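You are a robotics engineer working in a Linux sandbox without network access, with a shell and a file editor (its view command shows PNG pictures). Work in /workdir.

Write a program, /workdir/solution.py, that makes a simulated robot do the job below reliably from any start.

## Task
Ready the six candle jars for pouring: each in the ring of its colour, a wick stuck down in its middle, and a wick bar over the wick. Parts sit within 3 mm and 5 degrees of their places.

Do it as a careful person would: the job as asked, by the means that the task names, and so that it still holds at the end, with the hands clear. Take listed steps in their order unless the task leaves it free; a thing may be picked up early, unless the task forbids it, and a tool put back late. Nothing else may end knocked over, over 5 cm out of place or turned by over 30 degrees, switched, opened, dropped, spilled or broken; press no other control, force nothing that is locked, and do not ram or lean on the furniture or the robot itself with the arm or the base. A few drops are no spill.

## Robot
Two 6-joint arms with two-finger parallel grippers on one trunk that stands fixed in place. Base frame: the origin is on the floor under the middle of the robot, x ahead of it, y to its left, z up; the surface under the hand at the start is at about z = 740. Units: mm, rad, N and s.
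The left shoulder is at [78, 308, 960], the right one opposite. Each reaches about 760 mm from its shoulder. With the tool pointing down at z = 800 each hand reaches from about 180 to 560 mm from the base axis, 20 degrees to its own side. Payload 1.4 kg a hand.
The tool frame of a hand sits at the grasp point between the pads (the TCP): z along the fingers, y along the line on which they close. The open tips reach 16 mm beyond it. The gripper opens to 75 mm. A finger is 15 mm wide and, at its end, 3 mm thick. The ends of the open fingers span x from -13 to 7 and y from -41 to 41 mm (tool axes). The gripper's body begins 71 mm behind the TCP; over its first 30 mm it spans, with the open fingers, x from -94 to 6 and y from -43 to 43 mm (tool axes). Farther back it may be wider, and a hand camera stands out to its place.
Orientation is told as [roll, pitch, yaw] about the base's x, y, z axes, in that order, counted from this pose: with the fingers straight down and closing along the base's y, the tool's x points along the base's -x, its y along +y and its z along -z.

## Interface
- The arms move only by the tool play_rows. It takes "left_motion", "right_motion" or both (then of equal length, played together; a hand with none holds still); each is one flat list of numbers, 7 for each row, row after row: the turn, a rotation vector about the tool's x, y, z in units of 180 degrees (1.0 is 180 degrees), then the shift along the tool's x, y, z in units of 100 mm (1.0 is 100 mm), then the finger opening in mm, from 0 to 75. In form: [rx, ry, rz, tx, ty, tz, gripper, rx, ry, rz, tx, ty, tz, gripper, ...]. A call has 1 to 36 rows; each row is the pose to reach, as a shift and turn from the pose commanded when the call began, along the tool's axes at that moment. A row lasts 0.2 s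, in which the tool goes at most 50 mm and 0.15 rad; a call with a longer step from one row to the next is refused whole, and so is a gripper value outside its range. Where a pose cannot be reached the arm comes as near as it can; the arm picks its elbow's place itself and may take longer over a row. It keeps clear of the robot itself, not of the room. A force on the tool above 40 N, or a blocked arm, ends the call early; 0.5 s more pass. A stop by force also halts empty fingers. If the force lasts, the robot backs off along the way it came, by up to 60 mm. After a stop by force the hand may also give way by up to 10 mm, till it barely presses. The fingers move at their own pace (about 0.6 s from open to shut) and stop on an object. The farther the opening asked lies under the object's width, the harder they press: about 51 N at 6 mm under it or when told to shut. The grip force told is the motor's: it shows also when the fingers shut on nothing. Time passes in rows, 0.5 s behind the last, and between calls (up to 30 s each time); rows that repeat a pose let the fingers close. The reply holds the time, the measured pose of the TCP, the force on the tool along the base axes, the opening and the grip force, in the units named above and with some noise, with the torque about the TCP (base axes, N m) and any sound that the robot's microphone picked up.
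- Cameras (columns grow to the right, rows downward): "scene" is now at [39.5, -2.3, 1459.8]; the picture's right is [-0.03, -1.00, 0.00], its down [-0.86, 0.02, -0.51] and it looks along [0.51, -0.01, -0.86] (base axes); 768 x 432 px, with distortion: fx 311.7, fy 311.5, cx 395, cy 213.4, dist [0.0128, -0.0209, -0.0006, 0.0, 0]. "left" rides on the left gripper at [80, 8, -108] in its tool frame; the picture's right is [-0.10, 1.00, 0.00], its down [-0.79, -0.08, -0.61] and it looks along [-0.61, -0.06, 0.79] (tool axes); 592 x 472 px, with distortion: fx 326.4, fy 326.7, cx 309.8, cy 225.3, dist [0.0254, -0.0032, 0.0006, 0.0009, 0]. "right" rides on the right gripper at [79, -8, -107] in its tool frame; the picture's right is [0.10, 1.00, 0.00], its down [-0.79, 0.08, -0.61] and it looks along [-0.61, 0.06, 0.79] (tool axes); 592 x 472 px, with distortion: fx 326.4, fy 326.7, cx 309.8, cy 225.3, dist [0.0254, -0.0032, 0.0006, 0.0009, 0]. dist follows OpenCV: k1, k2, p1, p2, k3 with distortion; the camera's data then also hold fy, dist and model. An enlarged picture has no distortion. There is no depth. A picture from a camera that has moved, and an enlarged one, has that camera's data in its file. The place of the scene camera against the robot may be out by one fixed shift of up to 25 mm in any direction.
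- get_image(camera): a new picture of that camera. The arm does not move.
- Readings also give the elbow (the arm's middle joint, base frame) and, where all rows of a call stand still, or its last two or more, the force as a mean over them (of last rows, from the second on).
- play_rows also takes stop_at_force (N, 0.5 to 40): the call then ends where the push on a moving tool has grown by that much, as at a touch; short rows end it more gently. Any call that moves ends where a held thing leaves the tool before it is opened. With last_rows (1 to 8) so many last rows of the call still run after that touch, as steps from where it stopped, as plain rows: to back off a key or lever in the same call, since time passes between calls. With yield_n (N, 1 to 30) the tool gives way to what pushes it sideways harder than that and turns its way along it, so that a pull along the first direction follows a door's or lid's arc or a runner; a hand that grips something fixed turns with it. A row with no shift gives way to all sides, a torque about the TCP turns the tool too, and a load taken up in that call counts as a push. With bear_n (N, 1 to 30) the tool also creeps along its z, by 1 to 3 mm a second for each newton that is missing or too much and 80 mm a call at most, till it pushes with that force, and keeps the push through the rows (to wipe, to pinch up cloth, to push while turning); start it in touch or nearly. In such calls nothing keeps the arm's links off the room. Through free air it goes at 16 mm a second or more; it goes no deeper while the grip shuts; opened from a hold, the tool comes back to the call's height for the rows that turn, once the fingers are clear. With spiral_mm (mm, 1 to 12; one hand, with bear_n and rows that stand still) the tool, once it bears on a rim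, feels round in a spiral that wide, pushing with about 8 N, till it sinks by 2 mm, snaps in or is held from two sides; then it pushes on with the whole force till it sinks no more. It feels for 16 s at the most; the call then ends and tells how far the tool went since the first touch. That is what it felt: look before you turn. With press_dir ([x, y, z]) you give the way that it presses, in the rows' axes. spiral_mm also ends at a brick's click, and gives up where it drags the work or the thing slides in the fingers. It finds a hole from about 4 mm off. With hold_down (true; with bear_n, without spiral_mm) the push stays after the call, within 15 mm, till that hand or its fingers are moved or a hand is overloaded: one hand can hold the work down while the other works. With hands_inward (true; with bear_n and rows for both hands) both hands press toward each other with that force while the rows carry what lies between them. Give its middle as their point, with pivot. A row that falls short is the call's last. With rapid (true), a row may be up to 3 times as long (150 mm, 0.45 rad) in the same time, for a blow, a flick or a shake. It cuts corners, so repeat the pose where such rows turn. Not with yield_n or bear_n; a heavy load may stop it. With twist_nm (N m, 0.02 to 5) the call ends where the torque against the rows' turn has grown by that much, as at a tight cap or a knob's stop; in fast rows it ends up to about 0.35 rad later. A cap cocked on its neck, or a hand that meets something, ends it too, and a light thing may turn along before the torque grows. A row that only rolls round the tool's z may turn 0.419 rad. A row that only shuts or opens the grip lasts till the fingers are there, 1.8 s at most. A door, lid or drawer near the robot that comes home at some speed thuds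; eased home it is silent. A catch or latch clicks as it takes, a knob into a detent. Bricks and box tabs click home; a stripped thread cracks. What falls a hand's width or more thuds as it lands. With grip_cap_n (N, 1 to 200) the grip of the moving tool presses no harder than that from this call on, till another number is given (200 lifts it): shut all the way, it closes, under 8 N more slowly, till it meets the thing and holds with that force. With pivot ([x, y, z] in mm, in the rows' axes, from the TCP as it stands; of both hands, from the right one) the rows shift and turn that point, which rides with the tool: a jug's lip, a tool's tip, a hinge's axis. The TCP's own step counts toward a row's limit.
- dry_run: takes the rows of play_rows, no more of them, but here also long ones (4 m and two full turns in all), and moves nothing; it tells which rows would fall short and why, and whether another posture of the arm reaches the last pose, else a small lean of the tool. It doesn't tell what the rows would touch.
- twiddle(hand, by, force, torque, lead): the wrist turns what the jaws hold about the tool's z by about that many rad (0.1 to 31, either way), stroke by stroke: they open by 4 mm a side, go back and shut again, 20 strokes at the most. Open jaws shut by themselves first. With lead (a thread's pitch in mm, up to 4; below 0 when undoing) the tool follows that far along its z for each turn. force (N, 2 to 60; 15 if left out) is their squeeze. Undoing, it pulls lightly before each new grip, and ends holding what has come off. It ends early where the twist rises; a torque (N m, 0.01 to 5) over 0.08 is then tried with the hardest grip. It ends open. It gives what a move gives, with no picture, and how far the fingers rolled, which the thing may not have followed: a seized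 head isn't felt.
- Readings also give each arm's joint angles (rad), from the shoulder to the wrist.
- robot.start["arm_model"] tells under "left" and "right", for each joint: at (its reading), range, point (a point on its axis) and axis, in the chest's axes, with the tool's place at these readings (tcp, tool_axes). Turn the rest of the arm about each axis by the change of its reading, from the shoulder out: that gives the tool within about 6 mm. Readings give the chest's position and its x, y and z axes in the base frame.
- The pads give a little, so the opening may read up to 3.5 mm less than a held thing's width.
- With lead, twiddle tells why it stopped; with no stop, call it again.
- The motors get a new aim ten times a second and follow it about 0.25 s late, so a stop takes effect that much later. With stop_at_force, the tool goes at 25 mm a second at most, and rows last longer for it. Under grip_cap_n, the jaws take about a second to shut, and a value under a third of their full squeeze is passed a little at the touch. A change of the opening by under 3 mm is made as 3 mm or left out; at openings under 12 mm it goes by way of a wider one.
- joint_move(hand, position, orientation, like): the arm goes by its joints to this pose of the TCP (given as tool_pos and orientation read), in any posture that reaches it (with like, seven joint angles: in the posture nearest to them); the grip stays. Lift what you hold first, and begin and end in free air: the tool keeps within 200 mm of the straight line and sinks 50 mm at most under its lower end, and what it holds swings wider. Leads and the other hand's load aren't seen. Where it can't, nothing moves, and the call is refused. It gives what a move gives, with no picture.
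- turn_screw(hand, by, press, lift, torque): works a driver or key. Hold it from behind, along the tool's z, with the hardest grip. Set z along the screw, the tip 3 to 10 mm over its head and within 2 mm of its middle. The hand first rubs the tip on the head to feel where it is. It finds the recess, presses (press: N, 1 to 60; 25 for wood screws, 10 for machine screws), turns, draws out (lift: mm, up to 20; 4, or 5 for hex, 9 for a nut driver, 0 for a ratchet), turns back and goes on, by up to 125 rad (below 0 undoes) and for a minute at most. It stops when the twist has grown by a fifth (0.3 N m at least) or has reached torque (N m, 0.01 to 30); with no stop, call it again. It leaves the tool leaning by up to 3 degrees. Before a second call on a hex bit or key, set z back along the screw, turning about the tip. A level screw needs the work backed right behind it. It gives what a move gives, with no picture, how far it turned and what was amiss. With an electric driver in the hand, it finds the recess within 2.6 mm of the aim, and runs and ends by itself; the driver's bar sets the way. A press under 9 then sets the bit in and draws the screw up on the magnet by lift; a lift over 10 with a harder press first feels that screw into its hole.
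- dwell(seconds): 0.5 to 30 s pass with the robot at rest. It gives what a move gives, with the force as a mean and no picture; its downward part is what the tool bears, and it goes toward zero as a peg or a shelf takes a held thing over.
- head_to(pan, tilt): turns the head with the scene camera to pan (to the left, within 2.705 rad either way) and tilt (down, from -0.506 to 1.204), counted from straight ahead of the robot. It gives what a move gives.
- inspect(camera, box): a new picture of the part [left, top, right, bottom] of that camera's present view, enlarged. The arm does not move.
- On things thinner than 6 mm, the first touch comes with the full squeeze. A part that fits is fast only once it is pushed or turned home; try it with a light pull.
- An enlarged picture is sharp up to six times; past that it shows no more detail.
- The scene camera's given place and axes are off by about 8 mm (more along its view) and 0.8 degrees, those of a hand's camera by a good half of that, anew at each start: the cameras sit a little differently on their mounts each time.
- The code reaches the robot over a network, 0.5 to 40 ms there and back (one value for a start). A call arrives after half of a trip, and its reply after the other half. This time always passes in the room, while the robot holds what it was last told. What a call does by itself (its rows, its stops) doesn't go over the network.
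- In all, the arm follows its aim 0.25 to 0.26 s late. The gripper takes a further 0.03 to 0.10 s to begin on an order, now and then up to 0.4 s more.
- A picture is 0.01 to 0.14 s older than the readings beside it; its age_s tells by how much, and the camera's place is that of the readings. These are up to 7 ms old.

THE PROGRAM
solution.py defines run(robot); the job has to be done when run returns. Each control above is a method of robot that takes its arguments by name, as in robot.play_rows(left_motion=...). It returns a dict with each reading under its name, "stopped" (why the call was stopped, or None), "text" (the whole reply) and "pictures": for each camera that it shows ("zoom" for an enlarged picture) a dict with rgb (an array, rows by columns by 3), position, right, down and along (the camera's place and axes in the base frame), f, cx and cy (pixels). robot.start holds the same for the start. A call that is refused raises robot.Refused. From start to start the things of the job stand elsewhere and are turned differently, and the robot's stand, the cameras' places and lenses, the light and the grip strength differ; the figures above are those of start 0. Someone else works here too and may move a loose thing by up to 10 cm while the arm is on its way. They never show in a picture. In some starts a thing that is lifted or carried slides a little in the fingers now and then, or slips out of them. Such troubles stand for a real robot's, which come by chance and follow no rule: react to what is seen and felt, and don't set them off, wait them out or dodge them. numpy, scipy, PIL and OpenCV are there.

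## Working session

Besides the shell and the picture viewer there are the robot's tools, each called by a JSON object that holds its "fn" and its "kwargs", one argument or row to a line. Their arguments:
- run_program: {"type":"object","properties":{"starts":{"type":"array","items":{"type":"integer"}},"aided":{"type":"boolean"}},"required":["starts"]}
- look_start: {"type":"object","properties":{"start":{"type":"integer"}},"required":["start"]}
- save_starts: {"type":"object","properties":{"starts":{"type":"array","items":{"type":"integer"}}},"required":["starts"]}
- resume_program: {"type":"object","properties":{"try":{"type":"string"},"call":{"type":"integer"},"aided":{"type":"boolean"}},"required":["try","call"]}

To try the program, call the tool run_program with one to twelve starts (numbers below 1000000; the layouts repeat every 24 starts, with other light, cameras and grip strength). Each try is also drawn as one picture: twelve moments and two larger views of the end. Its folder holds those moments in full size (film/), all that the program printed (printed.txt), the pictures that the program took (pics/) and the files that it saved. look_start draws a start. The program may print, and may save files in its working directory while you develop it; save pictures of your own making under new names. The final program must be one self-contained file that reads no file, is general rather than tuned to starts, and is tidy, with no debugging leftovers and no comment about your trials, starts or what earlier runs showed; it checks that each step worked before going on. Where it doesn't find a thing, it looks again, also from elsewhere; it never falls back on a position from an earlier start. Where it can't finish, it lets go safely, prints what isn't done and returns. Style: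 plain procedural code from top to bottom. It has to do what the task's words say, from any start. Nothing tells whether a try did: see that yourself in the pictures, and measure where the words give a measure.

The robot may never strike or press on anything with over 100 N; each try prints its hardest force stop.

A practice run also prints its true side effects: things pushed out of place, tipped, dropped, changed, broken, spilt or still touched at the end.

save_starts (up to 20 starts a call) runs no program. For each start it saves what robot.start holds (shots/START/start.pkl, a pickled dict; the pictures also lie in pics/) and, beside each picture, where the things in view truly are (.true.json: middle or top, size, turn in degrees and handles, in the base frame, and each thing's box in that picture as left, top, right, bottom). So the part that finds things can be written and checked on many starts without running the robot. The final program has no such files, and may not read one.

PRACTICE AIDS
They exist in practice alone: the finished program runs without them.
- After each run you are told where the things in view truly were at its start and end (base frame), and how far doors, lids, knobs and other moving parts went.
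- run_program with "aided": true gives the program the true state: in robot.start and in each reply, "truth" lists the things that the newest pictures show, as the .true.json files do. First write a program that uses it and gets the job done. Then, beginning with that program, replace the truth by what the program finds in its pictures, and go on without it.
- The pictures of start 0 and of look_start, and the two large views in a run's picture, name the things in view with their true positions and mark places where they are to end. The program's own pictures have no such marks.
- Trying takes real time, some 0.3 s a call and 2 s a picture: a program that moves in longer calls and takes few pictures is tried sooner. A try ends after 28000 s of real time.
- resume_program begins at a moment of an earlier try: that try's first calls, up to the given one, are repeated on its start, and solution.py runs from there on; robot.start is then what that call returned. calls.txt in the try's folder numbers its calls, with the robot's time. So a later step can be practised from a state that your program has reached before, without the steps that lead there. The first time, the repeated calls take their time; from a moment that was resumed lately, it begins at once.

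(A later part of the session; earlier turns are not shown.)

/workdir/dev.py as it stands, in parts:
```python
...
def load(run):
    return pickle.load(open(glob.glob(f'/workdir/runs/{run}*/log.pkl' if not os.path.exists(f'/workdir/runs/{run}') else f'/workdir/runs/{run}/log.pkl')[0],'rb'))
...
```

```bash
cd /workdir && cat exp23.py; cat exp25.py | head -70
```

```text
def peek(scene, near):
    pixels = project(scene.overview, block((45, 45), -20, 100) + near)
    box = [int(v) for v in (*pixels.min(0), *pixels.max(0))]
    tr = scene.robot.inspect(camera="scene", box=box).get("truth") or []
    d = {t['name'][-4:].strip(): t for t in tr if np.linalg.norm(np.array(t['centre'][:2]) - near[:2]) < 45 and t['centre'][2] > 775}
    return np.subtract(d['wick']['centre'], d['jar']['centre'])*[1,1,0] if 'jar' in d and 'wick' in d else None
VARIANTS=[(f,l,e) for f in (5.0,8.0) for l in (0,1) for e in (2,4)]+[(6.5,1,2),(3.0,1,2)]
def wiggle(scene,wick):
    stance=press_stance(scene,wick); arm=stance.arm; arm.grip=stance.opening
    travel(scene, arm, nearest_joints(arm, shifted(stance.tool, stance.lift * EZ)))
    slide(arm, shifted(stance.tool, 6 * EZ))
    goal = apply(see_wick(scene, look(arm), wick.ring).shown, PINCH_HEIGHT * EZ)
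    aim(arm, PINCH, goal, 1.0); sink(arm, PINCH, goal[2]); set_grip(arm,0); q=arm.q.copy()
    for turn in (0.022,0.0): follow(arm,[[q+[0,0,0,0,turn,0]]],0.3,False)
    set_grip(arm,stance.opening); slide(arm, shifted(stance.tool, stance.lift * EZ))
def parkall(scene):
    for arm in scene.arms: park(scene, arm)
def seat_one(scene,kind,ring):
    for _ in range(4):
        if is_done(scene,kind,ring): return
        parkall(scene)
        if not seated(scene,kind,ring): survey(scene)
        things = [t for t in of_kind(scene, kind) if not t.good]
        if seated(scene,kind,ring): things=[seated(scene,kind,ring)]
        make_move(scene, move_to(scene, kind, ring, things, [ways_to_take(scene, t) for t in things]))
def tilt_test(scene,ring):
    parkall(scene); jar, wick = seated(scene, 'jar', ring), seated(scene, 'wick', ring); at = jar.pose[:3, 3].copy(); before=peek(scene,at); old=jar.pose.copy()
    scene.things = [t for t in scene.things if t is not wick]
    for k in range(4):
        scene.tries['jar',ring]=0
        stance = cheapest(all_stances(scene, 'jar', jar.pose, 'place', jar).values()); stance.opening = OPEN; arm = stance.arm
        take(scene, jar, stance); rise(arm, 60)
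        if k==0:
            slide(arm, shifted(tool_pose(arm), 60 * EZ + 60 * unit((shoulder(arm.hand) - at) * [1, 1, 0])))
            q = arm.q.copy(); q2 = q.copy(); q2[4] = 1.2 * (1 if q[4] <= 0 else -1)
            follow(arm, [[q2]], 0.6); follow(arm, [[q]], 0.6)
        place(scene, jar, stance, ring, False)
        if jar.good: break
    parkall(scene); after=peek(scene,at); scene.things.append(wick)
    wick.pose=pose(jar.pose[:3,3]+JAR_FLOOR*EZ+after); wick.looks=0
    stuck=np.linalg.norm(after)<5.5; wick.good=bool(np.linalg.norm(after)<2.3)
    note('RESULT',None,stuck,before,after); return stuck
def run(robot):
    global PRESS,PRESS_TRIES,LEADS,EASE
    cv2.setNumThreads(1); PRESS_TRIES=1
    scene = SimpleNamespace(robot=robot, arms=[make_arm(robot, hand) for hand in SIDE], things=[], cards=[], setbacks=[], misses=[], tries=Counter())
    set_up(scene); rng=np.random.default_rng(int(abs(robot.start["left_tool_pos"][0]) * 10)); ring=[0,1,2,3,5,0,2,4][rng.integers(8)]; out=''
    try:
        seat_one(scene,'jar',ring); control=rng.random()<0.5
        for k in list(rng.permutation(len(VARIANTS)))+[None]:
            scene.setbacks=[]; wick=seated(scene,'wick',ring)
            was=bool(wick and wick.good and wick.stuck)
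            if k is None and not was: break
            scene.tries['wick',ring]=0
            seat_one(scene,'wick',ring); wick=seated(scene,'wick',ring)
            try:
                if was: wiggle(scene,wick)
                note('TRIAL',None,ring,k is not None and VARIANTS[k],was)
                if k is not None:
                    PRESS,l,EASE=VARIANTS[k]; LEADS=l*np.array([0, 1, 1, 1, 0, 0])
                    press_wick(scene,wick)
            except Trouble as t: note('SETBACK',None,str(t))
            wick.stuck=tilt_test(scene,ring); out+=('|' if k is None else '')+('S' if wick.stuck else 'f'); save_log()
    except Exception as e:
        import traceback; print(traceback.format_exc()[-300:])
    print(ring,out); save_log()
def parkall(scene):
    for arm in scene.arms: park(scene, arm)
def seat_one(scene,kind,ring):
    for _ in range(4):
        if is_done(scene,kind,ring): return
        parkall(scene)
        if not seated(scene,kind,ring): survey(scene)
        things = [t for t in of_kind(scene, kind) if not t.good]
        if seated(scene,kind,ring): things=[seated(scene,kind,ring)]
        make_move(scene, move_to(scene, kind, ring, things, [ways_to_take(scene, t) for t in things]))
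def seen_truth(scene, ring):
    e=[e for e in LOG if e[0]=='look'][-1]; at=seat(scene,'jar',ring)[:2,3]
    d={t['name'][-4:].strip():t for t in e[7] or [] if np.linalg.norm(t['centre'][:2]-at)<45 and t['centre'][2]>775}
    return np.r_[d['jar']['centre'][2]-782 if 'jar' in d else np.nan, np.subtract(d['wick']['centre'],d['jar']['centre'])-[0,0,20] if len(d)>1 else [np.nan]*3, d['wick']['tilt'] if 'wick' in d else np.nan]
def probe(scene,arm,ring,stance):
    view=look(arm); T=seated(scene,'jar',ring).pose
    jar=see_seated(scene,view,'jar',ring,shifted(T,2*EZ),{'jar':((2,2,3),(0.3,0.3,0))})
    if jar is None: raise Trouble('no jar')
    return (apply(view.tool,PINCH)-apply(jar,PINCH_HEIGHT*EZ+JAR_FLOOR*EZ))@rz(heading(-stance.tool[:3,0]))
def lifted(arm,q0,height,load):
    q=q0.copy(); q[1]+=height/point_rates(arm,PINCH)[2,1]; arm.load=load
    follow(arm,[[q]],0.25,False); arm.load=0.0
def trial(scene,wick,stance,F,again):
    arm, pinch_point, ring = stance.arm, PINCH + [0, stance.arm.aside, 0], wick.ring
    slide(arm, shifted(stance.tool, 6 * EZ))
    seen = see_wick(scene, look(arm), ring)
    tr=seen_truth(scene,ring)
    goal = apply(seen.goal, PINCH_HEIGHT * EZ)+np.nan_to_num(tr[1:4])*[1,1,0]
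    goal += (apply((seen.shown+seen.goal)/2, PINCH_HEIGHT * EZ)-goal)@stance.tool[:3,1]*stance.tool[:3,1]
    aim(arm, pinch_point, goal, 0.45, 0.2 * DEG)
    sink(arm, pinch_point, goal[2]); play(arm, [arm.q + arm.bias] * 2)
    set_grip(arm, 0); check_grip(arm, "wick")
    z0=tool_pose(arm)[2,3]
    for k in range(again):
        start = probe(scene,arm,ring,stance); q0=arm.q.copy()
        bear_down(arm, PINCH - PINCH_HEIGHT * tool_pose(arm)[2, :3], F)
        d1,felt,q1 = probe(scene,arm,ring,stance)-start, arm.force[2], arm.q.copy()
        lifted(arm,q0,4.0,0.5)
        d2=probe(scene,arm,ring,stance)-start; tr=seen_truth(scene,ring); up=tool_pose(arm)[2,3]-z0
        note('PULL',None,k,F,felt,d1,d2,up,tr,(q1-q0)*1e3,(arm.q-q0)*1e3)
        print(k,'F%.0f/%.0f'%(F,felt),d1.round(1),d2.round(1),'up %.1f'%up,tr)
        if tr[0]>=2: break
        sink(arm,TCP,z0); play(arm, [arm.q + arm.bias] * 2)
    if tr[0]>=2:
        sink(arm,TCP,z0-0.5); q=arm.q.copy()
        for turn in (0.022,0.0): follow(arm,[[q+[0,0,0,0,turn,0]]],0.3,False)
        lifted(arm,arm.q,4.0,0.5); probe(scene,arm,ring,stance); print('   control',seen_truth(scene,ring)); sink(arm,TCP,z0)
    set_grip(arm,stance.opening)
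def run(robot):
    cv2.setNumThreads(1)
    scene = SimpleNamespace(robot=robot, arms=[make_arm(robot, hand) for hand in SIDE], things=[], cards=[], setbacks=[], misses=[], tries=Counter())
    set_up(scene); ring=2
    try:
        seat_one(scene,'jar',ring); seat_one(scene,'wick',ring); wick=seated(scene,'wick',ring); parkall(scene)
        stance=press_stance(scene,wick); arm=stance.arm; arm.grip=stance.opening
        travel(scene, arm, nearest_joints(arm, shifted(stance.tool, stance.lift * EZ)))
        for F in (8,8,5,8,11,5,8):
            try: trial(scene,wick,stance,F,2)
            except Trouble as t: print(t); set_grip(arm,stance.opening)
    except Exception as e:
        import traceback; print(traceback.format_exc()[-400:])
    save_log()
```

```bash
cd /workdir && cat t70.py | head -40; python3 - <<'E'
import pickle,numpy as np
np.set_printoptions(precision=2,suppress=True,linewidth=200)
r=pickle.load(open('rows048.pkl','rb')); print(type(r),len(r)); print(r[0])
E
cat exp16.py | sed -n 8,51p
```

```text
from dev import *
rows=[]
for f in sorted(glob.glob('runs/049_start*/log.pkl')):
    L=pickle.load(open(f,'rb')); looks=[]; t=0; bars=set(); R=None
    for i,e in enumerate(L):
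        if e[0]=='play': t=e[2]
        if e[0]=='things':
            th,board=pickle.loads(e[1])[:2]; bars={x.ring for x in th if x.kind=='bar' and x.ring is not None}; R=apply(board,RINGS)
        if e[0]=='look': looks.append(e)
        if e[0]=='note' and e[1]=='PRESSED':
            v=e[3]; nxt=next(x for x in L[i:] if x[0]=='look')
            def w(look):
                c=[x for x in look[7] or [] if x['name']=='tabbed wick' and np.linalg.norm(x['centre'][:2]-R[v[0],:2])<38 and x['centre'][2]>795]
                return np.r_[c[0]['centre'],c[0]['tilt'],c[0]['yaw']] if c else np.full(5,np.nan)
            T=looks[-1][5]; h=rz(-heading(-T[:3,0]))
            rows.append(dict(run=f.split('/')[1],t=t,ring=v[0],bar=v[0] in bars,f0=v[2],felt=v[3],drift=v[4],roll=v[5],miss=v[6],off=h@v[7],after=h@v[8],tilt=v[9],bend=v[10],dq1=v[11],dq2=v[12],plunge=v[13],w=[w(x) for x in looks[-3:]+[nxt]],h=h,hand=looks[-1][1]))
pickle.dump(rows,open('rows049.pkl','wb')); print(len(rows))
<class 'list'> 80
{'run': '1', 'ring': 0, 'var': (5.0, 1, 4), 'was': False, 'p': (0, 5.0, np.float64(0.2), np.float64(4.9), array([ 0.15,  0.2 , -0.41]), np.float64(0.05875141155192573), np.float64(0.7916737659200423), array([0.74, 0.07, 3.07]), array([-2.37,  1.51, -1.08]), np.float64(25.000000000000004), np.float64(46.61399858303877), array([ 0.42, -0.08,  0.08,  0.12, -0.87, -0.03]), array([-0.22,  5.54, -1.77,  3.97, -2.07,  0.02]), array([-0.78,  1.98, -3.06, -1.15,  0.55,  1.27])), 'res': np.True_, 'ba': (array([0., 0., 0.]), array([ 0., -1.,  0.]))}
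    return [(t['name'][-4:], t['centre'], t['tilt']) for t in tr if np.linalg.norm(np.array(t['centre']) - p) < 75]

PUSH=np.array([0.7665246202726393, 0.9596283981429676, -0.32531220366553865, -1.0541295298073716, 0.00768248054199918, -0.03850403116906751]); EASE=np.array([0.7683440958551135, 0.9068887968992759, -0.3683688535766305, -1.1430303236366246, 0.012981747563554361, -0.041152811017379456])
def state(arm):
    tr=[e for e in LOG if e[0]=='play'][-1][8].get('truth') or []
    return [(t['name'][-4:],t['centre'],t['tilt'],t['yaw']) for t in tr if np.linalg.norm(np.array(t['centre'][:2])-[475,90])<30]
def pull(scene,arm,w):
    T=tool_pose(arm); rise(arm,14); print(w,'rose %.1f'%(tool_pose(arm)-T)[2,3],peek(scene,seat(scene,'jar',4)[:3,3]))
def test(scene,arm,T,w):
    set_grip(arm,16); rise(arm,30); a=state(arm)
    slide(arm,T); set_grip(arm,0); pull(scene,arm,'%s %s ->'%(w,a[-1][1:3]))
def tilt_test(scene,ring,w):
    for arm in scene.arms: park(scene, arm)
    jar=seated(scene,'jar',ring); at=jar.pose[:3,3].copy(); before=peek(scene,at)
    scene.things=[t for t in scene.things if not (t.kind=='wick' and t.ring==ring)]
    stance = cheapest(all_stances(scene, 'jar', jar.pose, 'place', jar).values()); stance.opening = OPEN; arm = stance.arm
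    take(scene, jar, stance); rise(arm, 60)
    slide(arm, shifted(tool_pose(arm), 60 * EZ + 60 * unit((shoulder(arm.hand) - at) * [1, 1, 0])))
    q = arm.q.copy(); q2 = q.copy(); q2[4] = 1.25 * (1 if q[4] <= 0 else -1) * 1.0
    follow(arm, [[q2]], 0.5); follow(arm, [[q]], 0.5); v=look(arm)
    T=held_pose(arm); seen=fit(v,'wick end',shifted(T,JAR_FLOOR*EZ),leeway((2,2,0)))
    print(w,before,'-> after tilt',hand_truth(arm),'support in the middle %.2f'%seen.support)
    return stance,jar
def tilt_and_back(scene,ring,w):
    stance,jar=tilt_test(scene,ring,w)
    try: place(scene,jar,stance,ring,False)
    except Trouble as t: print(t)
plain_play=play
def play(arm,commands):
    try: plain_play(arm,commands)
    except Trouble as t:
        e=[e for e in LOG if e[0]=='play'][-1]; print('TROUBLE',t,e[3],e[4],[l for l in e[8]['text'].splitlines() if 'reach' in l or 'stopped' in l])
def run(robot):
    scene=resumed(robot); arm=scene.arms[1]; T=tool_pose(arm)
    scene.things=[t for t in scene.things if not(t.kind=='wick' and t.ring is None and abs(t.pose[1,3]+236)<10)]
    arm.hold=inv(tool_pose(arm))@pose(tool_pose(arm)[:3,3]-69*EZ); foot=arm.hold[:3,3]
    goal=apply(T,foot)+[0,-2,0]
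    for k in range(4):
        rise(arm,9); aim(arm,foot,goal,0.4); sink(arm,foot,goal[2]-2)
        if np.linalg.norm((held_pose(arm)[:3,3]-goal)[:2])<0.7: break
    press(arm,foot,12); print([e[3][1] for e in LOG if e[0]=='note' and e[1] in('press','eased')][-2:])
    let_go(arm,16,64)
    for ring in (4,3,1,2): tilt_and_back(scene,ring,'ring %d'%ring)
    save_log()
```

View /workdir/start0/pics/000_scene.png

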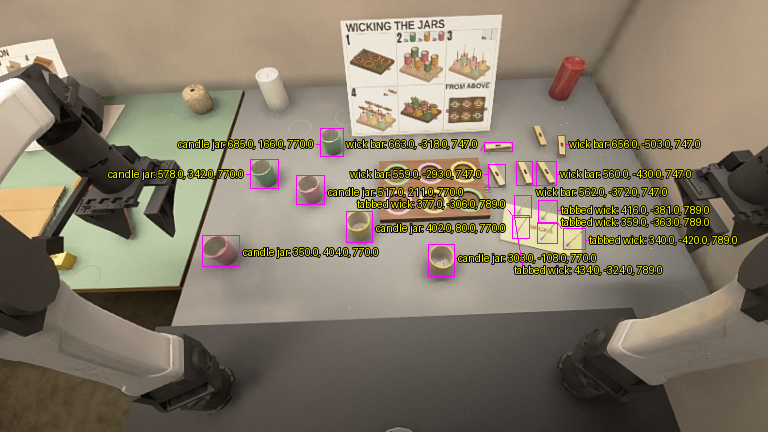

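```bash
cd /workdir && python3 - <<'E'
import pickle,numpy as np
np.set_printoptions(precision=2,suppress=True,linewidth=200,sign=' ',floatmode='fixed')
r=pickle.load(open('rows048.pkl','rb'))
r=[x for x in r if x.get('p') and x['var']]
for x in sorted(r,key=lambda x:(x['var'][0],np.hypot(*x['p'][4][:2]))):
    p=x['p']; print('%3s r%d'%(x['run'],x['ring']),x['var'],'S' if x['res'] else 'f','felt %4.1f'%p[3],'drift',p[4],'roll %5.2f'%p[5],'off',p[7],'tilt %.0f bend %.0f'%(p[9],p[10]),p[12][1:5].round(0))
E
```

```text
  8 r4 (3.0, 1, 2) S felt  3.9 drift [-0.03 -0.06 -0.11] roll  0.10 off [ 0.72 -0.38  1.80] tilt 25 bend 72 [ 0.00  1.00  1.00 -0.00]
  4 r0 (3.0, 1, 2) S felt  5.8 drift [-0.01 -0.13 -0.05] roll -0.27 off [ 0.63 -1.14  1.97] tilt 40 bend 44 [ 4.00 -2.00  1.00  0.00]
  6 r3 (3.0, 1, 2) S felt  5.2 drift [-0.13 -0.23 -0.11] roll -0.01 off [ 0.54  0.35 -1.89] tilt 25 bend 44 [-0.00  5.00 -2.00 -0.00]
 10 r4 (3.0, 1, 2) S felt  4.2 drift [ 0.24 -0.24 -0.24] roll  0.08 off [ 0.82  0.55 -0.24] tilt 25 bend 73 [ 2.00  1.00  0.00 -0.00]
  5 r1 (3.0, 1, 2) f felt  5.2 drift [ 0.54  0.31  0.41] roll  0.08 off [ 3.18 -1.30  3.95] tilt 33 bend 50 [ 1.00  1.00  6.00  0.00]
  2 r4 (3.0, 1, 2) f felt  3.8 drift [-0.80 -0.12  0.09] roll  0.02 off [-0.35  0.38 -0.19] tilt 25 bend 74 [-0.00  3.00  1.00 -0.00]
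 19 r0 (3.0, 1, 2) f felt  5.1 drift [ 0.85  0.19 -0.21] roll  0.34 off [ 2.42 -0.46 -0.14] tilt 25 bend 44 [ 2.00  1.00 -2.00 -2.00]
  1 r0 (3.0, 1, 2) f felt  3.8 drift [-1.35 -0.29  0.10] roll -0.17 off [ 1.04 -0.56  2.68] tilt 25 bend 46 [ 2.00 -1.00 11.00 -1.00]
  7 r2 (5.0, 1, 4) f felt  6.4 drift [ 0.02  0.00 -0.08] roll  0.16 off [ 0.31  0.32 -0.13] tilt 25 bend 67 [ 5.00  2.00 -2.00 -2.00]
  6 r3 (5.0, 0, 2) S felt  4.3 drift [ 0.09 -0.01 -0.10] roll -0.07 off [ 1.02 -0.72  1.70] tilt 25 bend 45 [ 1.00  1.00  1.00 -0.00]
  2 r4 (5.0, 1, 4) f felt  6.1 drift [-0.03 -0.09 -0.54] roll -0.11 off [ 1.06 -0.51  1.22] tilt 25 bend 74 [ 1.00  3.00 -1.00  0.00]
 10 r4 (5.0, 0, 2) f felt  3.4 drift [ 0.06 -0.13 -0.05] roll  0.14 off [-0.60  0.01 -0.97] tilt 25 bend 73 [ 0.00  3.00  0.00  1.00]
  8 r4 (5.0, 1, 4) S felt  7.0 drift [-0.16 -0.07  0.27] roll  0.18 off [-0.17  0.77 -0.59] tilt 25 bend 71 [ 0.00  0.00  4.00 -0.00]
  6 r3 (5.0, 1, 2) S felt  6.7 drift [ 0.17 -0.03  0.04] roll -0.11 off [ 1.20 -0.58  1.10] tilt 25 bend 46 [-2.00  8.00 -4.00  1.00]
 19 r0 (5.0, 0, 2) S felt  3.6 drift [-0.18 -0.00  0.09] roll  0.08 off [ 0.55  0.07  3.29] tilt 25 bend 43 [ 2.00  1.00  0.00  0.00]
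  6 r3 (5.0, 1, 4) S felt  6.8 drift [ 0.18 -0.06 -0.03] roll -0.13 off [ 0.38 -0.55  2.69] tilt 25 bend 46 [-0.00  5.00 -2.00  2.00]
  6 r3 (5.0, 0, 4) S felt  4.5 drift [ 0.01 -0.24 -0.08] roll -0.18 off [-0.27 -0.34  1.76] tilt 25 bend 46 [ 2.00 -1.00  3.00  2.00]
 10 r4 (5.0, 1, 4) S felt  7.4 drift [ 0.22 -0.10 -0.18] roll -0.08 off [ 1.06  0.67  2.09] tilt 25 bend 73 [ 3.00  1.00 -0.00 -0.00]
  1 r0 (5.0, 1, 4) S felt  4.9 drift [ 0.15  0.20 -0.41] roll  0.06 off [ 0.74  0.07  3.07] tilt 25 bend 47 [ 6.00 -2.00  4.00 -2.00]
  5 r1 (5.0, 0, 2) S felt  2.3 drift [ 0.18  0.18 -0.09] roll -0.07 off [ 1.59 -0.73  1.66] tilt 33 bend 50 [ 1.00  2.00  1.00  0.00]
  5 r1 (5.0, 0, 4) S felt  4.8 drift [ 0.19 -0.18  0.16] roll  0.07 off [ 2.27 -0.63  4.60] tilt 33 bend 51 [ 0.00  3.00 -1.00  0.00]
  4 r0 (5.0, 0, 2) S felt  5.0 drift [-0.02  0.32 -0.14] roll -0.05 off [-0.20  0.19 -1.96] tilt 40 bend 45 [ 2.00  1.00  1.00 -2.00]
 19 r0 (5.0, 0, 4) S felt  4.4 drift [-0.34 -0.13  0.44] roll -0.02 off [ 0.84 -0.31  1.33] tilt 25 bend 44 [ 0.00  3.00 -1.00 -0.00]
  8 r4 (5.0, 0, 4) f felt  4.3 drift [ 0.19 -0.35  0.24] roll  0.09 off [ 1.89 -0.84  1.69] tilt 25 bend 72 [ 1.00 -0.00  4.00 -0.00]
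  8 r4 (5.0, 1, 2) S felt  8.2 drift [ 0.49  0.04 -0.13] roll  0.05 off [ 0.66 -0.56  0.50] tilt 25 bend 72 [ 0.00  2.00  0.00  1.00]
 10 r4 (5.0, 1, 2) S felt  5.9 drift [ 0.36  0.34 -0.01] roll  0.02 off [ 2.02  0.96  3.26] tilt 25 bend 73 [ 2.00  2.00 -1.00  0.00]
  8 r4 (5.0, 0, 2) S felt  4.6 drift [ 0.43  0.27  0.55] roll  0.03 off [ 0.08 -0.09 -1.14] tilt 25 bend 71 [ 1.00 -0.00  2.00  3.00]
 19 r0 (5.0, 1, 4) f felt  5.4 drift [-0.35  0.39 -0.21] roll  0.12 off [ 1.99 -0.80  3.15] tilt 25 bend 45 [ 8.00 -7.00  9.00 -1.00]
  2 r4 (5.0, 1, 2) f felt 11.4 drift [ 0.46 -0.25 -0.27] roll -0.03 off [ 0.61 -0.10 -0.45] tilt 25 bend 73 [ 2.00  2.00  3.00 -0.00]
  5 r1 (5.0, 1, 2) f felt  5.3 drift [-0.29  0.52 -0.08] roll -0.04 off [ 0.95 -0.63  3.17] tilt 33 bend 50 [ 2.00  2.00  2.00  2.00]
 19 r0 (5.0, 1, 2) f felt  6.7 drift [-0.55  0.25 -0.06] roll  0.02 off [ 1.77 -0.43  1.31] tilt 25 bend 44 [ 5.00 -1.00  5.00 -2.00]
  4 r0 (5.0, 1, 2) S felt  7.1 drift [-0.57  0.19 -0.19] roll  0.10 off [ 0.58 -0.24  3.72] tilt 40 bend 45 [ 3.00  2.00  2.00 -4.00]
  5 r1 (5.0, 1, 4) f felt  6.7 drift [-0.45  0.51 -0.25] roll -0.05 off [-0.23  0.17 -0.47] tilt 33 bend 50 [ 1.00  3.00  1.00  2.00]
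  7 r2 (5.0, 0, 4) f felt  3.8 drift [-0.80 -0.13 -0.30] roll  0.16 off [ 2.57  0.59  2.29] tilt 25 bend 66 [ 3.00  1.00  3.00  0.00]
 10 r4 (5.0, 0, 4) f felt  4.1 drift [-0.91 -0.12 -0.13] roll  0.13 off [ 1.18  0.62  1.92] tilt 25 bend 73 [ 1.00  1.00  6.00  2.00]
  2 r4 (5.0, 0, 4) f felt  0.8 drift [-0.93 -0.39 -0.43] roll -0.11 off [ 0.83 -0.90  1.60] tilt 25 bend 73 [ 1.00  1.00  5.00 -2.00]
  4 r0 (5.0, 0, 4) f felt  3.2 drift [-0.98  0.51 -0.12] roll  0.14 off [ 0.64  0.03  1.31] tilt 40 bend 45 [ 2.00 -1.00  6.00 -2.00]
  2 r4 (5.0, 0, 2) f felt  3.7 drift [-0.71 -0.94 -0.17] roll  0.05 off [ 1.67 -1.09  2.36] tilt 25 bend 74 [ 1.00  1.00  1.00 -1.00]
  4 r0 (5.0, 1, 4) f felt  5.5 drift [-0.38 -1.14 -0.13] roll -0.03 off [ 1.45 -0.88  4.06] tilt 40 bend 44 [ 3.00  4.00  1.00 -0.00]
 10 r4 (6.5, 1, 2) S felt  8.7 drift [-0.17 -0.08  0.27] roll  0.02 off [ 0.43  0.13  2.06] tilt 25 bend 74 [ 2.00  2.00 -0.00  1.00]
  6 r3 (6.5, 1, 2) S felt  9.6 drift [-0.09 -0.20 -0.24] roll  0.17 off [ 0.56  0.04  2.12] tilt 25 bend 46 [ 0.00  4.00  1.00 -0.00]
  5 r1 (6.5, 1, 2) f felt  7.4 drift [-0.21  0.34 -0.07] roll  0.11 off [ 0.79  0.00  0.03] tilt 33 bend 50 [ 2.00  3.00  0.00 -2.00]
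  2 r4 (6.5, 1, 2) S felt  9.5 drift [-0.44  0.14  0.26] roll  0.03 off [ 0.17  0.46  1.71] tilt 25 bend 74 [-0.00  4.00  1.00  0.00]
  8 r4 (6.5, 1, 2) S felt 10.1 drift [-0.02 -0.46  0.11] roll -0.14 off [ 0.48 -0.79  2.39] tilt 25 bend 71 [ 0.00  2.00  1.00 -0.00]
  4 r0 (6.5, 1, 2) S felt  7.5 drift [-0.40  0.42  0.00] roll -0.06 off [ 1.33 -0.64 -0.32] tilt 40 bend 44 [ 6.00 -3.00  5.00 -2.00]
 19 r0 (6.5, 1, 2) f felt  9.2 drift [-1.23 -0.21 -0.41] roll -0.10 off [ 0.80 -0.61 -0.36] tilt 25 bend 45 [ 3.00  6.00 -0.00 -2.00]
  1 r0 (8.0, 0, 4) S felt  6.2 drift [ 0.04  0.06 -0.30] roll -0.01 off [ 2.23 -0.84 -0.22] tilt 25 bend 46 [ 5.00 -0.00  2.00 -1.00]
 19 r0 (8.0, 1, 4) S felt  9.0 drift [ 0.03  0.09  0.33] roll  0.17 off [ 0.59 -0.19  0.69] tilt 25 bend 45 [ 8.00 -5.00  7.00  0.00]
  4 r0 (8.0, 1, 2) S felt 10.2 drift [ 0.12  0.02 -0.06] roll -0.01 off [ 0.06 -0.29  1.47] tilt 40 bend 46 [ 5.00  3.00 -0.00 -2.00]
 19 r0 (8.0, 0, 4) S felt  6.5 drift [-0.07  0.11  0.04] roll  0.11 off [ 2.63 -0.85  5.23] tilt 25 bend 44 [ 2.00  5.00 -1.00 -0.00]
 10 r4 (8.0, 1, 4) S felt  9.5 drift [ 0.01 -0.14 -0.11] roll  0.02 off [ 1.50  0.85  0.61] tilt 25 bend 73 [ 3.00  2.00  2.00  0.00]
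  8 r4 (8.0, 0, 2) S felt  8.4 drift [ 0.13  0.11  0.20] roll  0.03 off [ 0.93 -0.78  1.18] tilt 25 bend 71 [-1.00  4.00 -2.00  0.00]
  6 r3 (8.0, 0, 4) S felt  6.9 drift [ 0.14  0.10 -0.18] roll  0.15 off [ 2.23 -1.01  5.73] tilt 25 bend 44 [ 0.00  5.00 -1.00 -0.00]
  8 r4 (8.0, 0, 4) S felt  6.8 drift [-0.09  0.18  0.32] roll -0.03 off [ 0.09  0.19  0.38] tilt 25 bend 72 [ 1.00  1.00  3.00  2.00]
  3 r0 (8.0, 0, 4) S felt  8.0 drift [-0.26  0.01 -0.02] roll  0.13 off [ 2.26 -0.10  2.14] tilt 25 bend 40 [ 2.00  4.00 -0.00  2.00]
  8 r4 (8.0, 1, 4) S felt  8.9 drift [ 0.29 -0.04  0.02] roll  0.13 off [ 0.25  0.27 -2.50] tilt 25 bend 72 [ 3.00 -3.00  6.00  0.00]
  6 r3 (8.0, 1, 2) S felt 10.1 drift [ 0.06  0.32  0.01] roll  0.14 off [ 1.53 -0.95  1.21] tilt 25 bend 46 [-0.00  7.00 -1.00 -2.00]
 19 r0 (8.0, 1, 2) S felt  7.6 drift [-0.32 -0.06 -0.35] roll  0.03 off [ 2.10 -1.40  1.24] tilt 25 bend 45 [ 1.00  9.00 -4.00  0.00]
  6 r3 (8.0, 0, 2) S felt  7.6 drift [-0.33 -0.03 -0.32] roll  0.07 off [ 0.37  0.15  1.05] tilt 25 bend 45 [-0.00  6.00 -1.00 -0.00]
  2 r4 (8.0, 0, 2) S felt  7.2 drift [-0.37  0.11 -0.26] roll  0.10 off [ 0.75  0.14  0.75] tilt 25 bend 74 [ 2.00 -0.00  5.00  0.00]
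  8 r4 (8.0, 1, 2) S felt  9.0 drift [ 0.42 -0.15  0.24] roll -0.01 off [ 0.04  0.22 -0.83] tilt 25 bend 71 [ 0.00  2.00  1.00  2.00]
  7 r2 (8.0, 1, 2) S felt  9.1 drift [-0.09  0.45 -0.29] roll -0.18 off [ 1.28  0.28 -0.06] tilt 25 bend 67 [ 7.00  3.00  2.00 -0.00]
  2 r4 (8.0, 1, 4) S felt 11.2 drift [-0.45 -0.08 -0.37] roll  0.02 off [-0.12 -0.57  0.21] tilt 25 bend 74 [ 2.00  1.00  4.00 -0.00]
 10 r4 (8.0, 0, 4) f felt  6.6 drift [-0.01  0.53  0.23] roll  0.05 off [-0.32 -0.12  1.22] tilt 25 bend 73 [ 3.00 -1.00  5.00  2.00]
  5 r1 (8.0, 1, 2) S felt  9.6 drift [ 0.52 -0.13 -0.22] roll -0.04 off [ 0.46 -0.06 -0.13] tilt 33 bend 50 [ 3.00  4.00  2.00 -2.00]
 10 r4 (8.0, 1, 2) S felt 10.1 drift [-0.48 -0.26 -0.02] roll -0.36 off [ 2.27  0.66  0.66] tilt 25 bend 73 [ 3.00  2.00  2.00 -0.00]
  2 r4 (8.0, 0, 4) f felt  3.7 drift [-0.55 -0.06 -0.50] roll  0.08 off [ 0.60 -0.62 -0.36] tilt 25 bend 74 [ 2.00  0.00  4.00 -2.00]
  4 r0 (8.0, 0, 2) f felt  7.8 drift [ 0.10 -0.55  0.40] roll -0.33 off [ 0.40 -2.10  1.37] tilt 40 bend 45 [ 3.00  5.00 -2.00 -2.00]
  2 r4 (8.0, 1, 2) f felt  7.0 drift [-0.30 -0.54  0.00] roll -0.00 off [-1.04 -0.21 -0.73] tilt 25 bend 74 [ 3.00  0.00  3.00 -0.00]
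  6 r3 (8.0, 1, 4) S felt  9.6 drift [ 0.33 -0.53  0.42] roll -0.09 off [ 1.77 -0.94  4.34] tilt 25 bend 46 [ 2.00  3.00  4.00  0.00]
  5 r1 (8.0, 0, 2) S felt  7.4 drift [ 0.63 -0.00  0.51] roll -0.00 off [ 1.03 -0.74  4.29] tilt 33 bend 49 [ 2.00  3.00  1.00  2.00]
  5 r1 (8.0, 0, 4) S felt  7.9 drift [-0.23  0.59  0.20] roll -0.07 off [ 0.42 -0.52  3.42] tilt 33 bend 51 [ 3.00  1.00  3.00  2.00]
  4 r0 (8.0, 0, 4) S felt  6.3 drift [ 0.67 -0.28 -0.16] roll -0.35 off [ 2.27 -2.73  1.91] tilt 40 bend 45 [ 5.00 -0.00  5.00 -0.00]
 10 r4 (8.0, 0, 2) S felt  6.7 drift [ 0.72 -0.19 -0.20] roll  0.04 off [ 1.23  0.61  2.41] tilt 25 bend 73 [ 3.00  1.00  3.00 -0.00]
  1 r0 (8.0, 1, 2) S felt  9.9 drift [-0.53  0.60 -0.16] roll  0.11 off [ 2.05 -1.28  4.51] tilt 25 bend 46 [ 2.00  7.00 -3.00 -4.00]
  5 r1 (8.0, 1, 4) f felt  8.3 drift [ 1.34  0.27  0.26] roll -0.04 off [ 0.79 -1.15  2.34] tilt 33 bend 49 [ 5.00 -0.00  4.00  2.00]
 19 r0 (8.0, 0, 2) S felt  7.1 drift [ 1.40 -0.21 -0.05] roll -0.15 off [ 2.32 -1.18  2.46] tilt 25 bend 46 [ 4.00  2.00  2.00 -0.00]
```

```bash
cd /workdir && cat state.py; cat _resume.py | cut -c1-220 | head -20; cat ed.py; cat summ.py | head -40; cat acc.py; ls runs/050_start7; cat runs/050_start7/notes.txt | cut -c1-200 | head -50
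```

```text
"""python3 state.py RUN TIME exp.py -> solution.py that resumes with the scene as it was known at that time"""
from dev import *
import base64,subprocess
run,t,exp=sys.argv[1],float(sys.argv[2]),sys.argv[3]
L=load(run); th,board,cards,poster,cals=things_at(L,t); V=views_of(L)
S=[e for e in V if e[0]=='scene']; v=get_view(S[-1]); err=inv(v.given)@v.camera
ov=get_view(S[0]); ov.camera=ov.given@err; close=get_view(S[1]); close.camera=close.given@err
sc=SimpleNamespace(board=board); sc.grey=np.median(colours_at(ov,apply(board,grid((-280,-400),(200,400),10.0,TABLE-BOARD_TOP))),axis=0)
band=circle((RING_OUTER+POCKET_RADIUS)/2,0,24); tints=np.array([tint_at(sc,close,apply(board,band+r)) for r in RINGS])
blob=base64.b64encode(pickle.dumps(({e[1]:e[3] for e in L if e[0]=="play" and e[2]<=t+.01},[vars(x) for x in th],board,cards,poster,cals,err,sc.grey,tints))).decode()
open('_resume.py','w').write('''
def resumed(robot):
    import base64; cv2.setNumThreads(1)
    cmds,th,board,cards,poster,cals,err,grey,tints=pickle.loads(base64.b64decode(%r))
    scene=make_scene(robot) if 'make_scene' in globals() else SimpleNamespace(robot=robot, arms=[make_arm(robot, hand) for hand in SIDE], setbacks=[], misses=[], tries=Counter())
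    vars(scene).update(things=[SimpleNamespace(**{**vars(make_thing(x['kind'],x['pose'])),**x}) for x in th],board=board,cards=cards,poster=poster,camera_error=err,grey=grey,ring_tints=tints)
    for a,c in zip(scene.arms,cals): a.calibration=c; a.grip=a.width if a.width>5 else 0.0; a.bias=USUAL_BIAS.copy(); a.command=cmds[a.hand]
    scene.overview=scene_view(scene,robot.get_image(camera="scene")["pictures"]["scene"])
    return scene
'''%blob+open(exp).read())
subprocess.run(['python3','build.py','_resume.py'])

def resumed(robot):
    import base64; cv2.setNumThreads(1)
    cmds,th,board,cards,poster,cals,err,grey,tints=pickle.loads(base64.b64decode('gASVFxgAAAAAAAAofZQojARsZWZ0lIwWbnVtcHkuX2NvcmUubXVsdGlhcnJheZSMDF9yZWNvbnN0cnVjdJSTlIwFbnVtcHmUjAduZGFycmF5lJOUSwCFlEMBYpSHlFKUKEsBSwaFlG
    scene=make_scene(robot) if 'make_scene' in globals() else SimpleNamespace(robot=robot, arms=[make_arm(robot, hand) for hand in SIDE], setbacks=[], misses=[], tries=Counter())
    vars(scene).update(things=[SimpleNamespace(**{**vars(make_thing(x['kind'],x['pose'])),**x}) for x in th],board=board,cards=cards,poster=poster,camera_error=err,grey=grey,ring_tints=tints)
    for a,c in zip(scene.arms,cals): a.calibration=c; a.grip=a.width if a.width>5 else 0.0; a.bias=USUAL_BIAS.copy(); a.command=cmds[a.hand]
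    scene.overview=scene_view(scene,robot.get_image(camera="scene")["pictures"]["scene"])
    return scene
def state(arm):
    tr=[e for e in LOG if e[0]=='play'][-1][8].get('truth') or []
    return [(t['name'][-4:],t['centre'],t['tilt']) for t in tr if np.linalg.norm(np.array(t['centre'][:2])-[475,90])<30 and 'wick' in t['name']]
def last():
    import re; tx=[e for e in LOG if e[0]=='play'][-1][8]['text']; return re.findall(r'right_grasp_force: (\S+)',tx),[l for l in tx.splitlines() if ':' not in l[:28]][:3]
def run(robot):
    scene=resumed(robot); arm=scene.arms[1]
    arm.hold=inv(tool_pose(arm))@pose(tool_pose(arm)[:3,3]-69*EZ); foot=arm.hold[:3,3]
    print('start',arm.width,arm.force,np.arccos(-tool_pose(arm)[2,2])/DEG)
    top=shifted(tool_pose(arm),10*EZ)
    for cap in (2,3,5,8):
def sub(path,old,new):
    path='/workdir/src/'+path; s=open(path).read(); assert s.count(old)==1,(path,old,s.count(old)); open(path,'w').write(s.replace(old,new))
def between(path,a,b,new):
    path='/workdir/src/'+path; s=open(path).read(); i=s.index(a); j=s.index(b,i) if b else len(s); open(path,'w').write(s[:i]+new+s[j:])
import sys,pickle,glob,numpy as np
DEG=np.pi/180
def summary(run,lo=0,hi=1e9,bad=False):
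    L=pickle.load(open(f'/workdir/runs/{run}/log.pkl','rb')); t=0; out=[]; cur=None; nv=0; last=None
    for e in L:
        if e[0]=='play': t=e[2]
        if e[0] in('look','scene'):
            nv+=1
            if e[0]=='look' and cur is not None: cur[2].append(nv-1)
        if e[0]!='note': continue
        w,v=e[1],e[3]
        if w=='SURVEY': sv=''.join(map(str,v[0])); cur=None
        elif w=='MOVE':
            tl=lambda T: '%d'%round(180-np.arccos(np.clip(T[2,2],-1,1))/DEG) if T is not None else '-'
            cur=[t,'%s %s(%d,%d)>%s %s c%d t%s'%(sv,v[0],v[1][0,3],v[1][1,3],v[2] if v[2] is not None else '(%d,%d)'%tuple(v[6][:2,3]) if v[6] is not None else 'pinch',v[3][0],v[4],tl(v[6] if v[6] is not None else v[5])),[],'']; out.append(cur)
        elif w=='DOUBT': cur=[t,'%s doubt %s %s'%(sv,v[0],v[1]),[],'']; out.append(cur)
        elif w=='PRESSED':
            if cur is None or not cur[1].startswith('press %d'%v[0]): cur=[t,'press %d t%d b%d'%(v[0],v[9],v[10]),[],'']; out.append(cur)
            cur[3]+=' (%.0fN d%.2f p%.0f)'%(v[3],np.linalg.norm(v[4][:2]),v[-1])
        elif w=='SEARCH':
            if not out or not out[-1][1].startswith('search'): out.append([t,'search '+v[0],[],''])
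            out[-1][2].append(e[2])
        elif w=='CHECK' and cur: cur[3]+=' %s%.2f'%('' if v[0] in cur[1] else v[0],v[2])
        elif w=='SETBACK' and out: out[-1][3]+=' !'+v[0][:48]
    print('==',run)
    for t,a,vs,r in out:
        if lo<=t<=hi: print('%4d'%t,a,'#%d-%d'%(vs[0],vs[-1]) if vs else '',r)
if __name__=='__main__': summary(sys.argv[1],*map(float,sys.argv[2:]))
from dev import *
NAME={'candle jar':'jar','tabbed wick':'wick','wick bar':'bar'}
def final(L):
    E=[e for e in L if e[0]=='end truth']
    if not E: return None
    board=things_at(L,1e9)[1]; R=apply(board,RINGS); T=E[0][1]; out={}
    J=np.array([t['centre'][:2] for t in T if t['name']=='candle jar' and t['centre'][2]==782 or t['centre'][2]==783])
    best=min(((np.sum(np.minimum(4,np.linalg.norm(J[:,None]-(R[:,:2]+j-r),axis=2).min(1))),tuple(j-r)) for j in J for r in R[:,:2] if np.linalg.norm(j-r)<45))
    off=np.array(best[1]); D=J[:,None]-(R[:,:2]+off); near=np.linalg.norm(D,axis=2)<5
    C=(J[np.where(near)[0]]-(RINGS[np.where(near)[1],:2])).mean(0); R=RINGS[:,:2]+C
    for t in T:
        d=np.array(t['centre'][:2])-R; k=np.argmin(np.linalg.norm(d,axis=1))
        if np.linalg.norm(d[k])<15: out[NAME[t['name']],k]=np.r_[d[k],t['centre'][2]-{'jar':782,'wick':802,'bar':815}[NAME[t['name']]],wrap((t['yaw']-90)*DEG,np.pi)/DEG*(t['name']=='wick bar'),t['tilt']]
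    return out
def measures(L):
    V=views_of(L); M={}
    for e in L:
        if e[0]=='note' and e[1]=='MOVE' and e[3][2] is not None: M[e[3][0],e[3][2]]=dict(hand=[],scene=[],late=[])
        if e[0]=='note' and e[1]=='measure' and (e[3][0],e[3][1]) in M:
            k,r=e[3][:2]; m=M[k,r]; src='scene' if V[e[2]][0]=='scene' else 'hand'
            if src=='scene' and k=='wick' and ('bar',r) in M: src='late'
            m[src].append(np.r_[e[3][3],e[3][4],e[3][5]])
    return M
if __name__=='__main__':
    rows={}
    for run in sorted(x.split('/')[1] for a in sys.argv[1:] for x in glob.glob('runs/%s_*/log.pkl'%a)):
        L=load(run); F=final(L); M=measures(L)
        if not F: continue
        s=''
        for k in KINDS:
            v=[(r,F[k,r]) for r in range(6) if (k,r) in F]
            rel=[np.linalg.norm(f[:2]-F['jar',r][:2]) for r,f in v if ('jar',r) in F]
            if v: s+=' %s n%d abs%.1f rel%.1f z%d turn%d tilt%d |'%(k,len(v),max(np.linalg.norm(f[:2]) for r,f in v),max(rel),max(abs(f[2]) for r,f in v),max(abs(f[3]) for r,f in v),max(f[4] for r,f in v))
            for r,f in v:
                rows.setdefault((k,'true'),[]).append(f[:2])
                for src in ('hand','scene','late'):
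                    m=M.get((k,r),{}).get(src)
                    if m: rows.setdefault((k,src),[]).append((m[0] if src=='hand' else np.median(m,0))[:2]-f[:2])
        print(run,s)
    for k in sorted(rows):
        a=np.array(rows[k]); print(k,len(a),'mean',a.mean(0),'sd',a.std(0),'max',np.sort(np.linalg.norm(a,axis=1))[-3:])
calls.txt
film
film.png
log.pkl
notes.txt
pics
printed.txt
solution.py
  45.5 calibrated  left [0.64 0.65 0.31 0.69 0.43 0.44 0.48 0.88]
  87.3 calibrated  right [0.74 0.69 1.02 0.72 0.59 1.19 0.69]
  87.3 confirm #25 jar [745.2 326.9 740. ]/0.0/0.0 [744.4 326.2 740. ]/0.0/0.0 0.97 0.88
  87.3 confirm #26 jar [368.5 -93.5 740. ]/0.0/0.0 [367.9 -93.9 740. ]/0.0/0.0 0.96 0.85
  87.3 confirm #27 jar [470.7 187.2 740. ]/0.0/0.0 [470.2 186.9 740. ]/0.0/0.0 0.93 0.83
  87.3 confirm #28 jar [511.9 332.4 740. ]/0.0/0.0 [511.3 332.  740. ]/0.0/0.0 0.95 0.81
  87.3 confirm #29 jar [601.7 181.6 740. ]/0.0/0.0 [601.1 181.2 740. ]/0.0/0.0 0.93 0.80
  87.3 confirm #30 jar [358.4 220.1 740. ]/0.0/0.0 [357.7 219.8 740. ]/0.0/0.0 0.93 0.71
  87.3 confirm #31 wick [ 422.5 -346.   745. ]/0.0/0.0 [ 422.9 -346.8  745. ]/0.0/0.0 0.98 0.96
  87.3 confirm #32 wick [ 342.5 -322.2  745. ]/0.0/0.0 [ 341.8 -321.7  745. ]/0.0/0.0 0.96 0.96
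  87.3 confirm #33 wick [ 370.1 -374.8  745. ]/0.0/0.0 [ 369.9 -374.8  745. ]/0.0/0.0 0.98 0.95
  87.3 confirm #34 wick [ 395.9 -294.2  745. ]/0.0/0.0 [ 394.8 -293.7  745. ]/0.0/0.0 0.95 0.94
  87.3 confirm #35 wick [ 451.1 -399.1  745. ]/0.0/0.0 [ 450.9 -399.8  745. ]/0.0/0.0 0.96 0.90
  87.3 confirm #36 wick [ 397.7 -427.2  745. ]/0.0/0.0 [ 397.8 -427.8  745. ]/0.0/0.0 0.96 0.82
  87.3 confirm #37 bar [ 652.6 -559.9  740. ]/67.8/0.0 [ 652.  -560.2  740. ]/68.0/0.0 0.96 0.87
  87.3 confirm #38 bar [ 739.4 -424.6  740. ]/22.0/0.0 [ 739.1 -424.8  740. ]/22.1/0.0 0.93 0.85
  87.3 confirm #39 bar [ 679.9 -253.9  740. ]/67.3/0.0 [ 679.4 -254.2  740. ]/67.2/0.0 1.00 0.85
  87.3 confirm #40 bar [ 645.  -413.9  740. ]/165.5/0.0 [ 644.6 -414.2  740. ]/165.4/0.0 0.97 0.82
  87.3 confirm #41 bar [ 647.6 -336.6  740. ]/2.4/0.0 [ 647.3 -336.9  740. ]/2.4/0.0 0.97 0.80
  87.3 confirm #42 bar [ 572.  -544.6  740. ]/95.2/0.0 [ 571.5 -544.7  740. ]/95.0/0.0 0.97 0.76
  87.3 MOVE  jar [367.9 -93.9 740. ]/0.0/0.0 2 right 0.57 [367.9 -93.9 782. ]/-146.2/165.0 [ 591.1 -211.3  794. ]/-170.5/165.0
 103.3 pick #43 jar [367.9 -93.9 740. ]/0.0/0.0 [368.  -93.4 738.9]/0.0/0.0 0.87
 108.6 reached  [-0.77 -0.08 -0.83]
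 110.2 grip  jar [ 9.32  0.   39.93] 54.10
 115.0 held #44 jar [ 591.2 -211.5  798.6]/9.8/0.5 [ 592.1 -211.1  798.6]/9.8/1.0 0.94 89
 115.0 held #44 jar [ 591.2 -211.5  798.6]/9.8/0.5 [ 592.1 -211.1  798.6]/9.8/1.0 0.94 89
 115.0 board #44 board [ 545.6 -119.1  760. ]/-0.3/0.0 [ 547.5 -120.   760.4]/-0.4/0.2 0.93 116
 117.8 held #45 jar [ 590.8 -211.2  769.3]/9.7/0.4 [ 590.6 -211.4  769.2]/9.7/0.5 0.89 88
 117.8 held #45 jar [ 590.8 -211.2  769.3]/9.7/0.4 [ 590.8 -211.3  769.1]/9.7/0.5 0.92 88
 117.8 board #45 board [ 545.6 -119.1  760. ]/-0.3/0.0 [ 547.7 -119.1  760.4]/-0.4/0.2 0.97 111
 124.5 aimed  0.90 [ 5.07  1.36 11.71]
 125.8 sunk  [ 1.71  0.61 -0.41] 0.21
 126.5 down  [-0.33  0.17 -0.77] 0.82
 129.2 board #46 board [ 545.6 -119.1  760. ]/-0.3/0.0 [ 547.8 -118.4  761.8]/-0.3/0.3 0.94 97
 129.2 seat #46 jar [ 593.4 -210.6  753.9]/89.7/0.0 [ 592.3 -210.6  753.9]/89.7/0.2 0.89 139 2
 129.2 seat #46 jar [ 592.3 -210.6  753.9]/89.7/0.0 [ 592.4 -210.5  753.8]/89.7/0.0 0.86 146 2
 129.2 measure #46 jar 2 None [-0.94  0.07 -0.04] 0.00 0.02
 129.2 CHECK  jar 2 0.31 0.02
 134.3 board #47 board [ 545.6 -119.1  760. ]/-0.3/0.0 [ 545.6 -119.   759.9]/-0.3/0.0 1.00 256
 134.3 seat #47 jar [ 591.2 -211.2  751.9]/89.7/0.0 [ 590.5 -211.   751.6]/89.7/0.1 0.94 138 2
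 134.3 seat #47 jar [ 590.5 -211.   751.6]/89.7/0.0 [ 590.6 -211.   751.6]/89.7/0.0 0.94 138 2
 134.3 measure #47 jar 2 None [-0.65  0.24 -0.25] 0.00 0.01
 134.3 MOVE  wick [ 397.6 -427.3  745. ]/0.0/0.0 2 right 0.71 [ 397.6 -427.3  815. ]/159.3/165.0 [ 591.1 -211.3  828. ]/-170.5/165.0
 140.8 pick #50 wick [ 397.6 -427.3  745. ]/0.0/0.0 [ 399.8 -429.5  745.1]/0.0/0.0 0.87
 145.3 reached  [ 0.28 -0.04 -0.65]
 146.4 grip  wick [17.01  0.   67.34] 1.50
 153.5 held #51 wick [ 593.3 -211.1  827. ]/9.2/0.6 [ 593.7 -210.3  827.3]/9.2/0.8 0.79 66
 153.5 held #51 wick [ 593.3 -211.1  827. ]/9.2/0.6 [ 593.7 -210.3  827.2]/9.2/0.8 0.79 66
 153.5 seat #51 jar [ 590.2 -211.2  752. ]/89.7/0.0 [ 593.8 -210.6  752.8]/89.7/0.0 0.94 145 2
 156.8 held #52 wick [ 593.6 -211.   768.9]/9.3/0.1 [ 593.4 -210.7  768.9]/9.3/0.1 0.77 35
```

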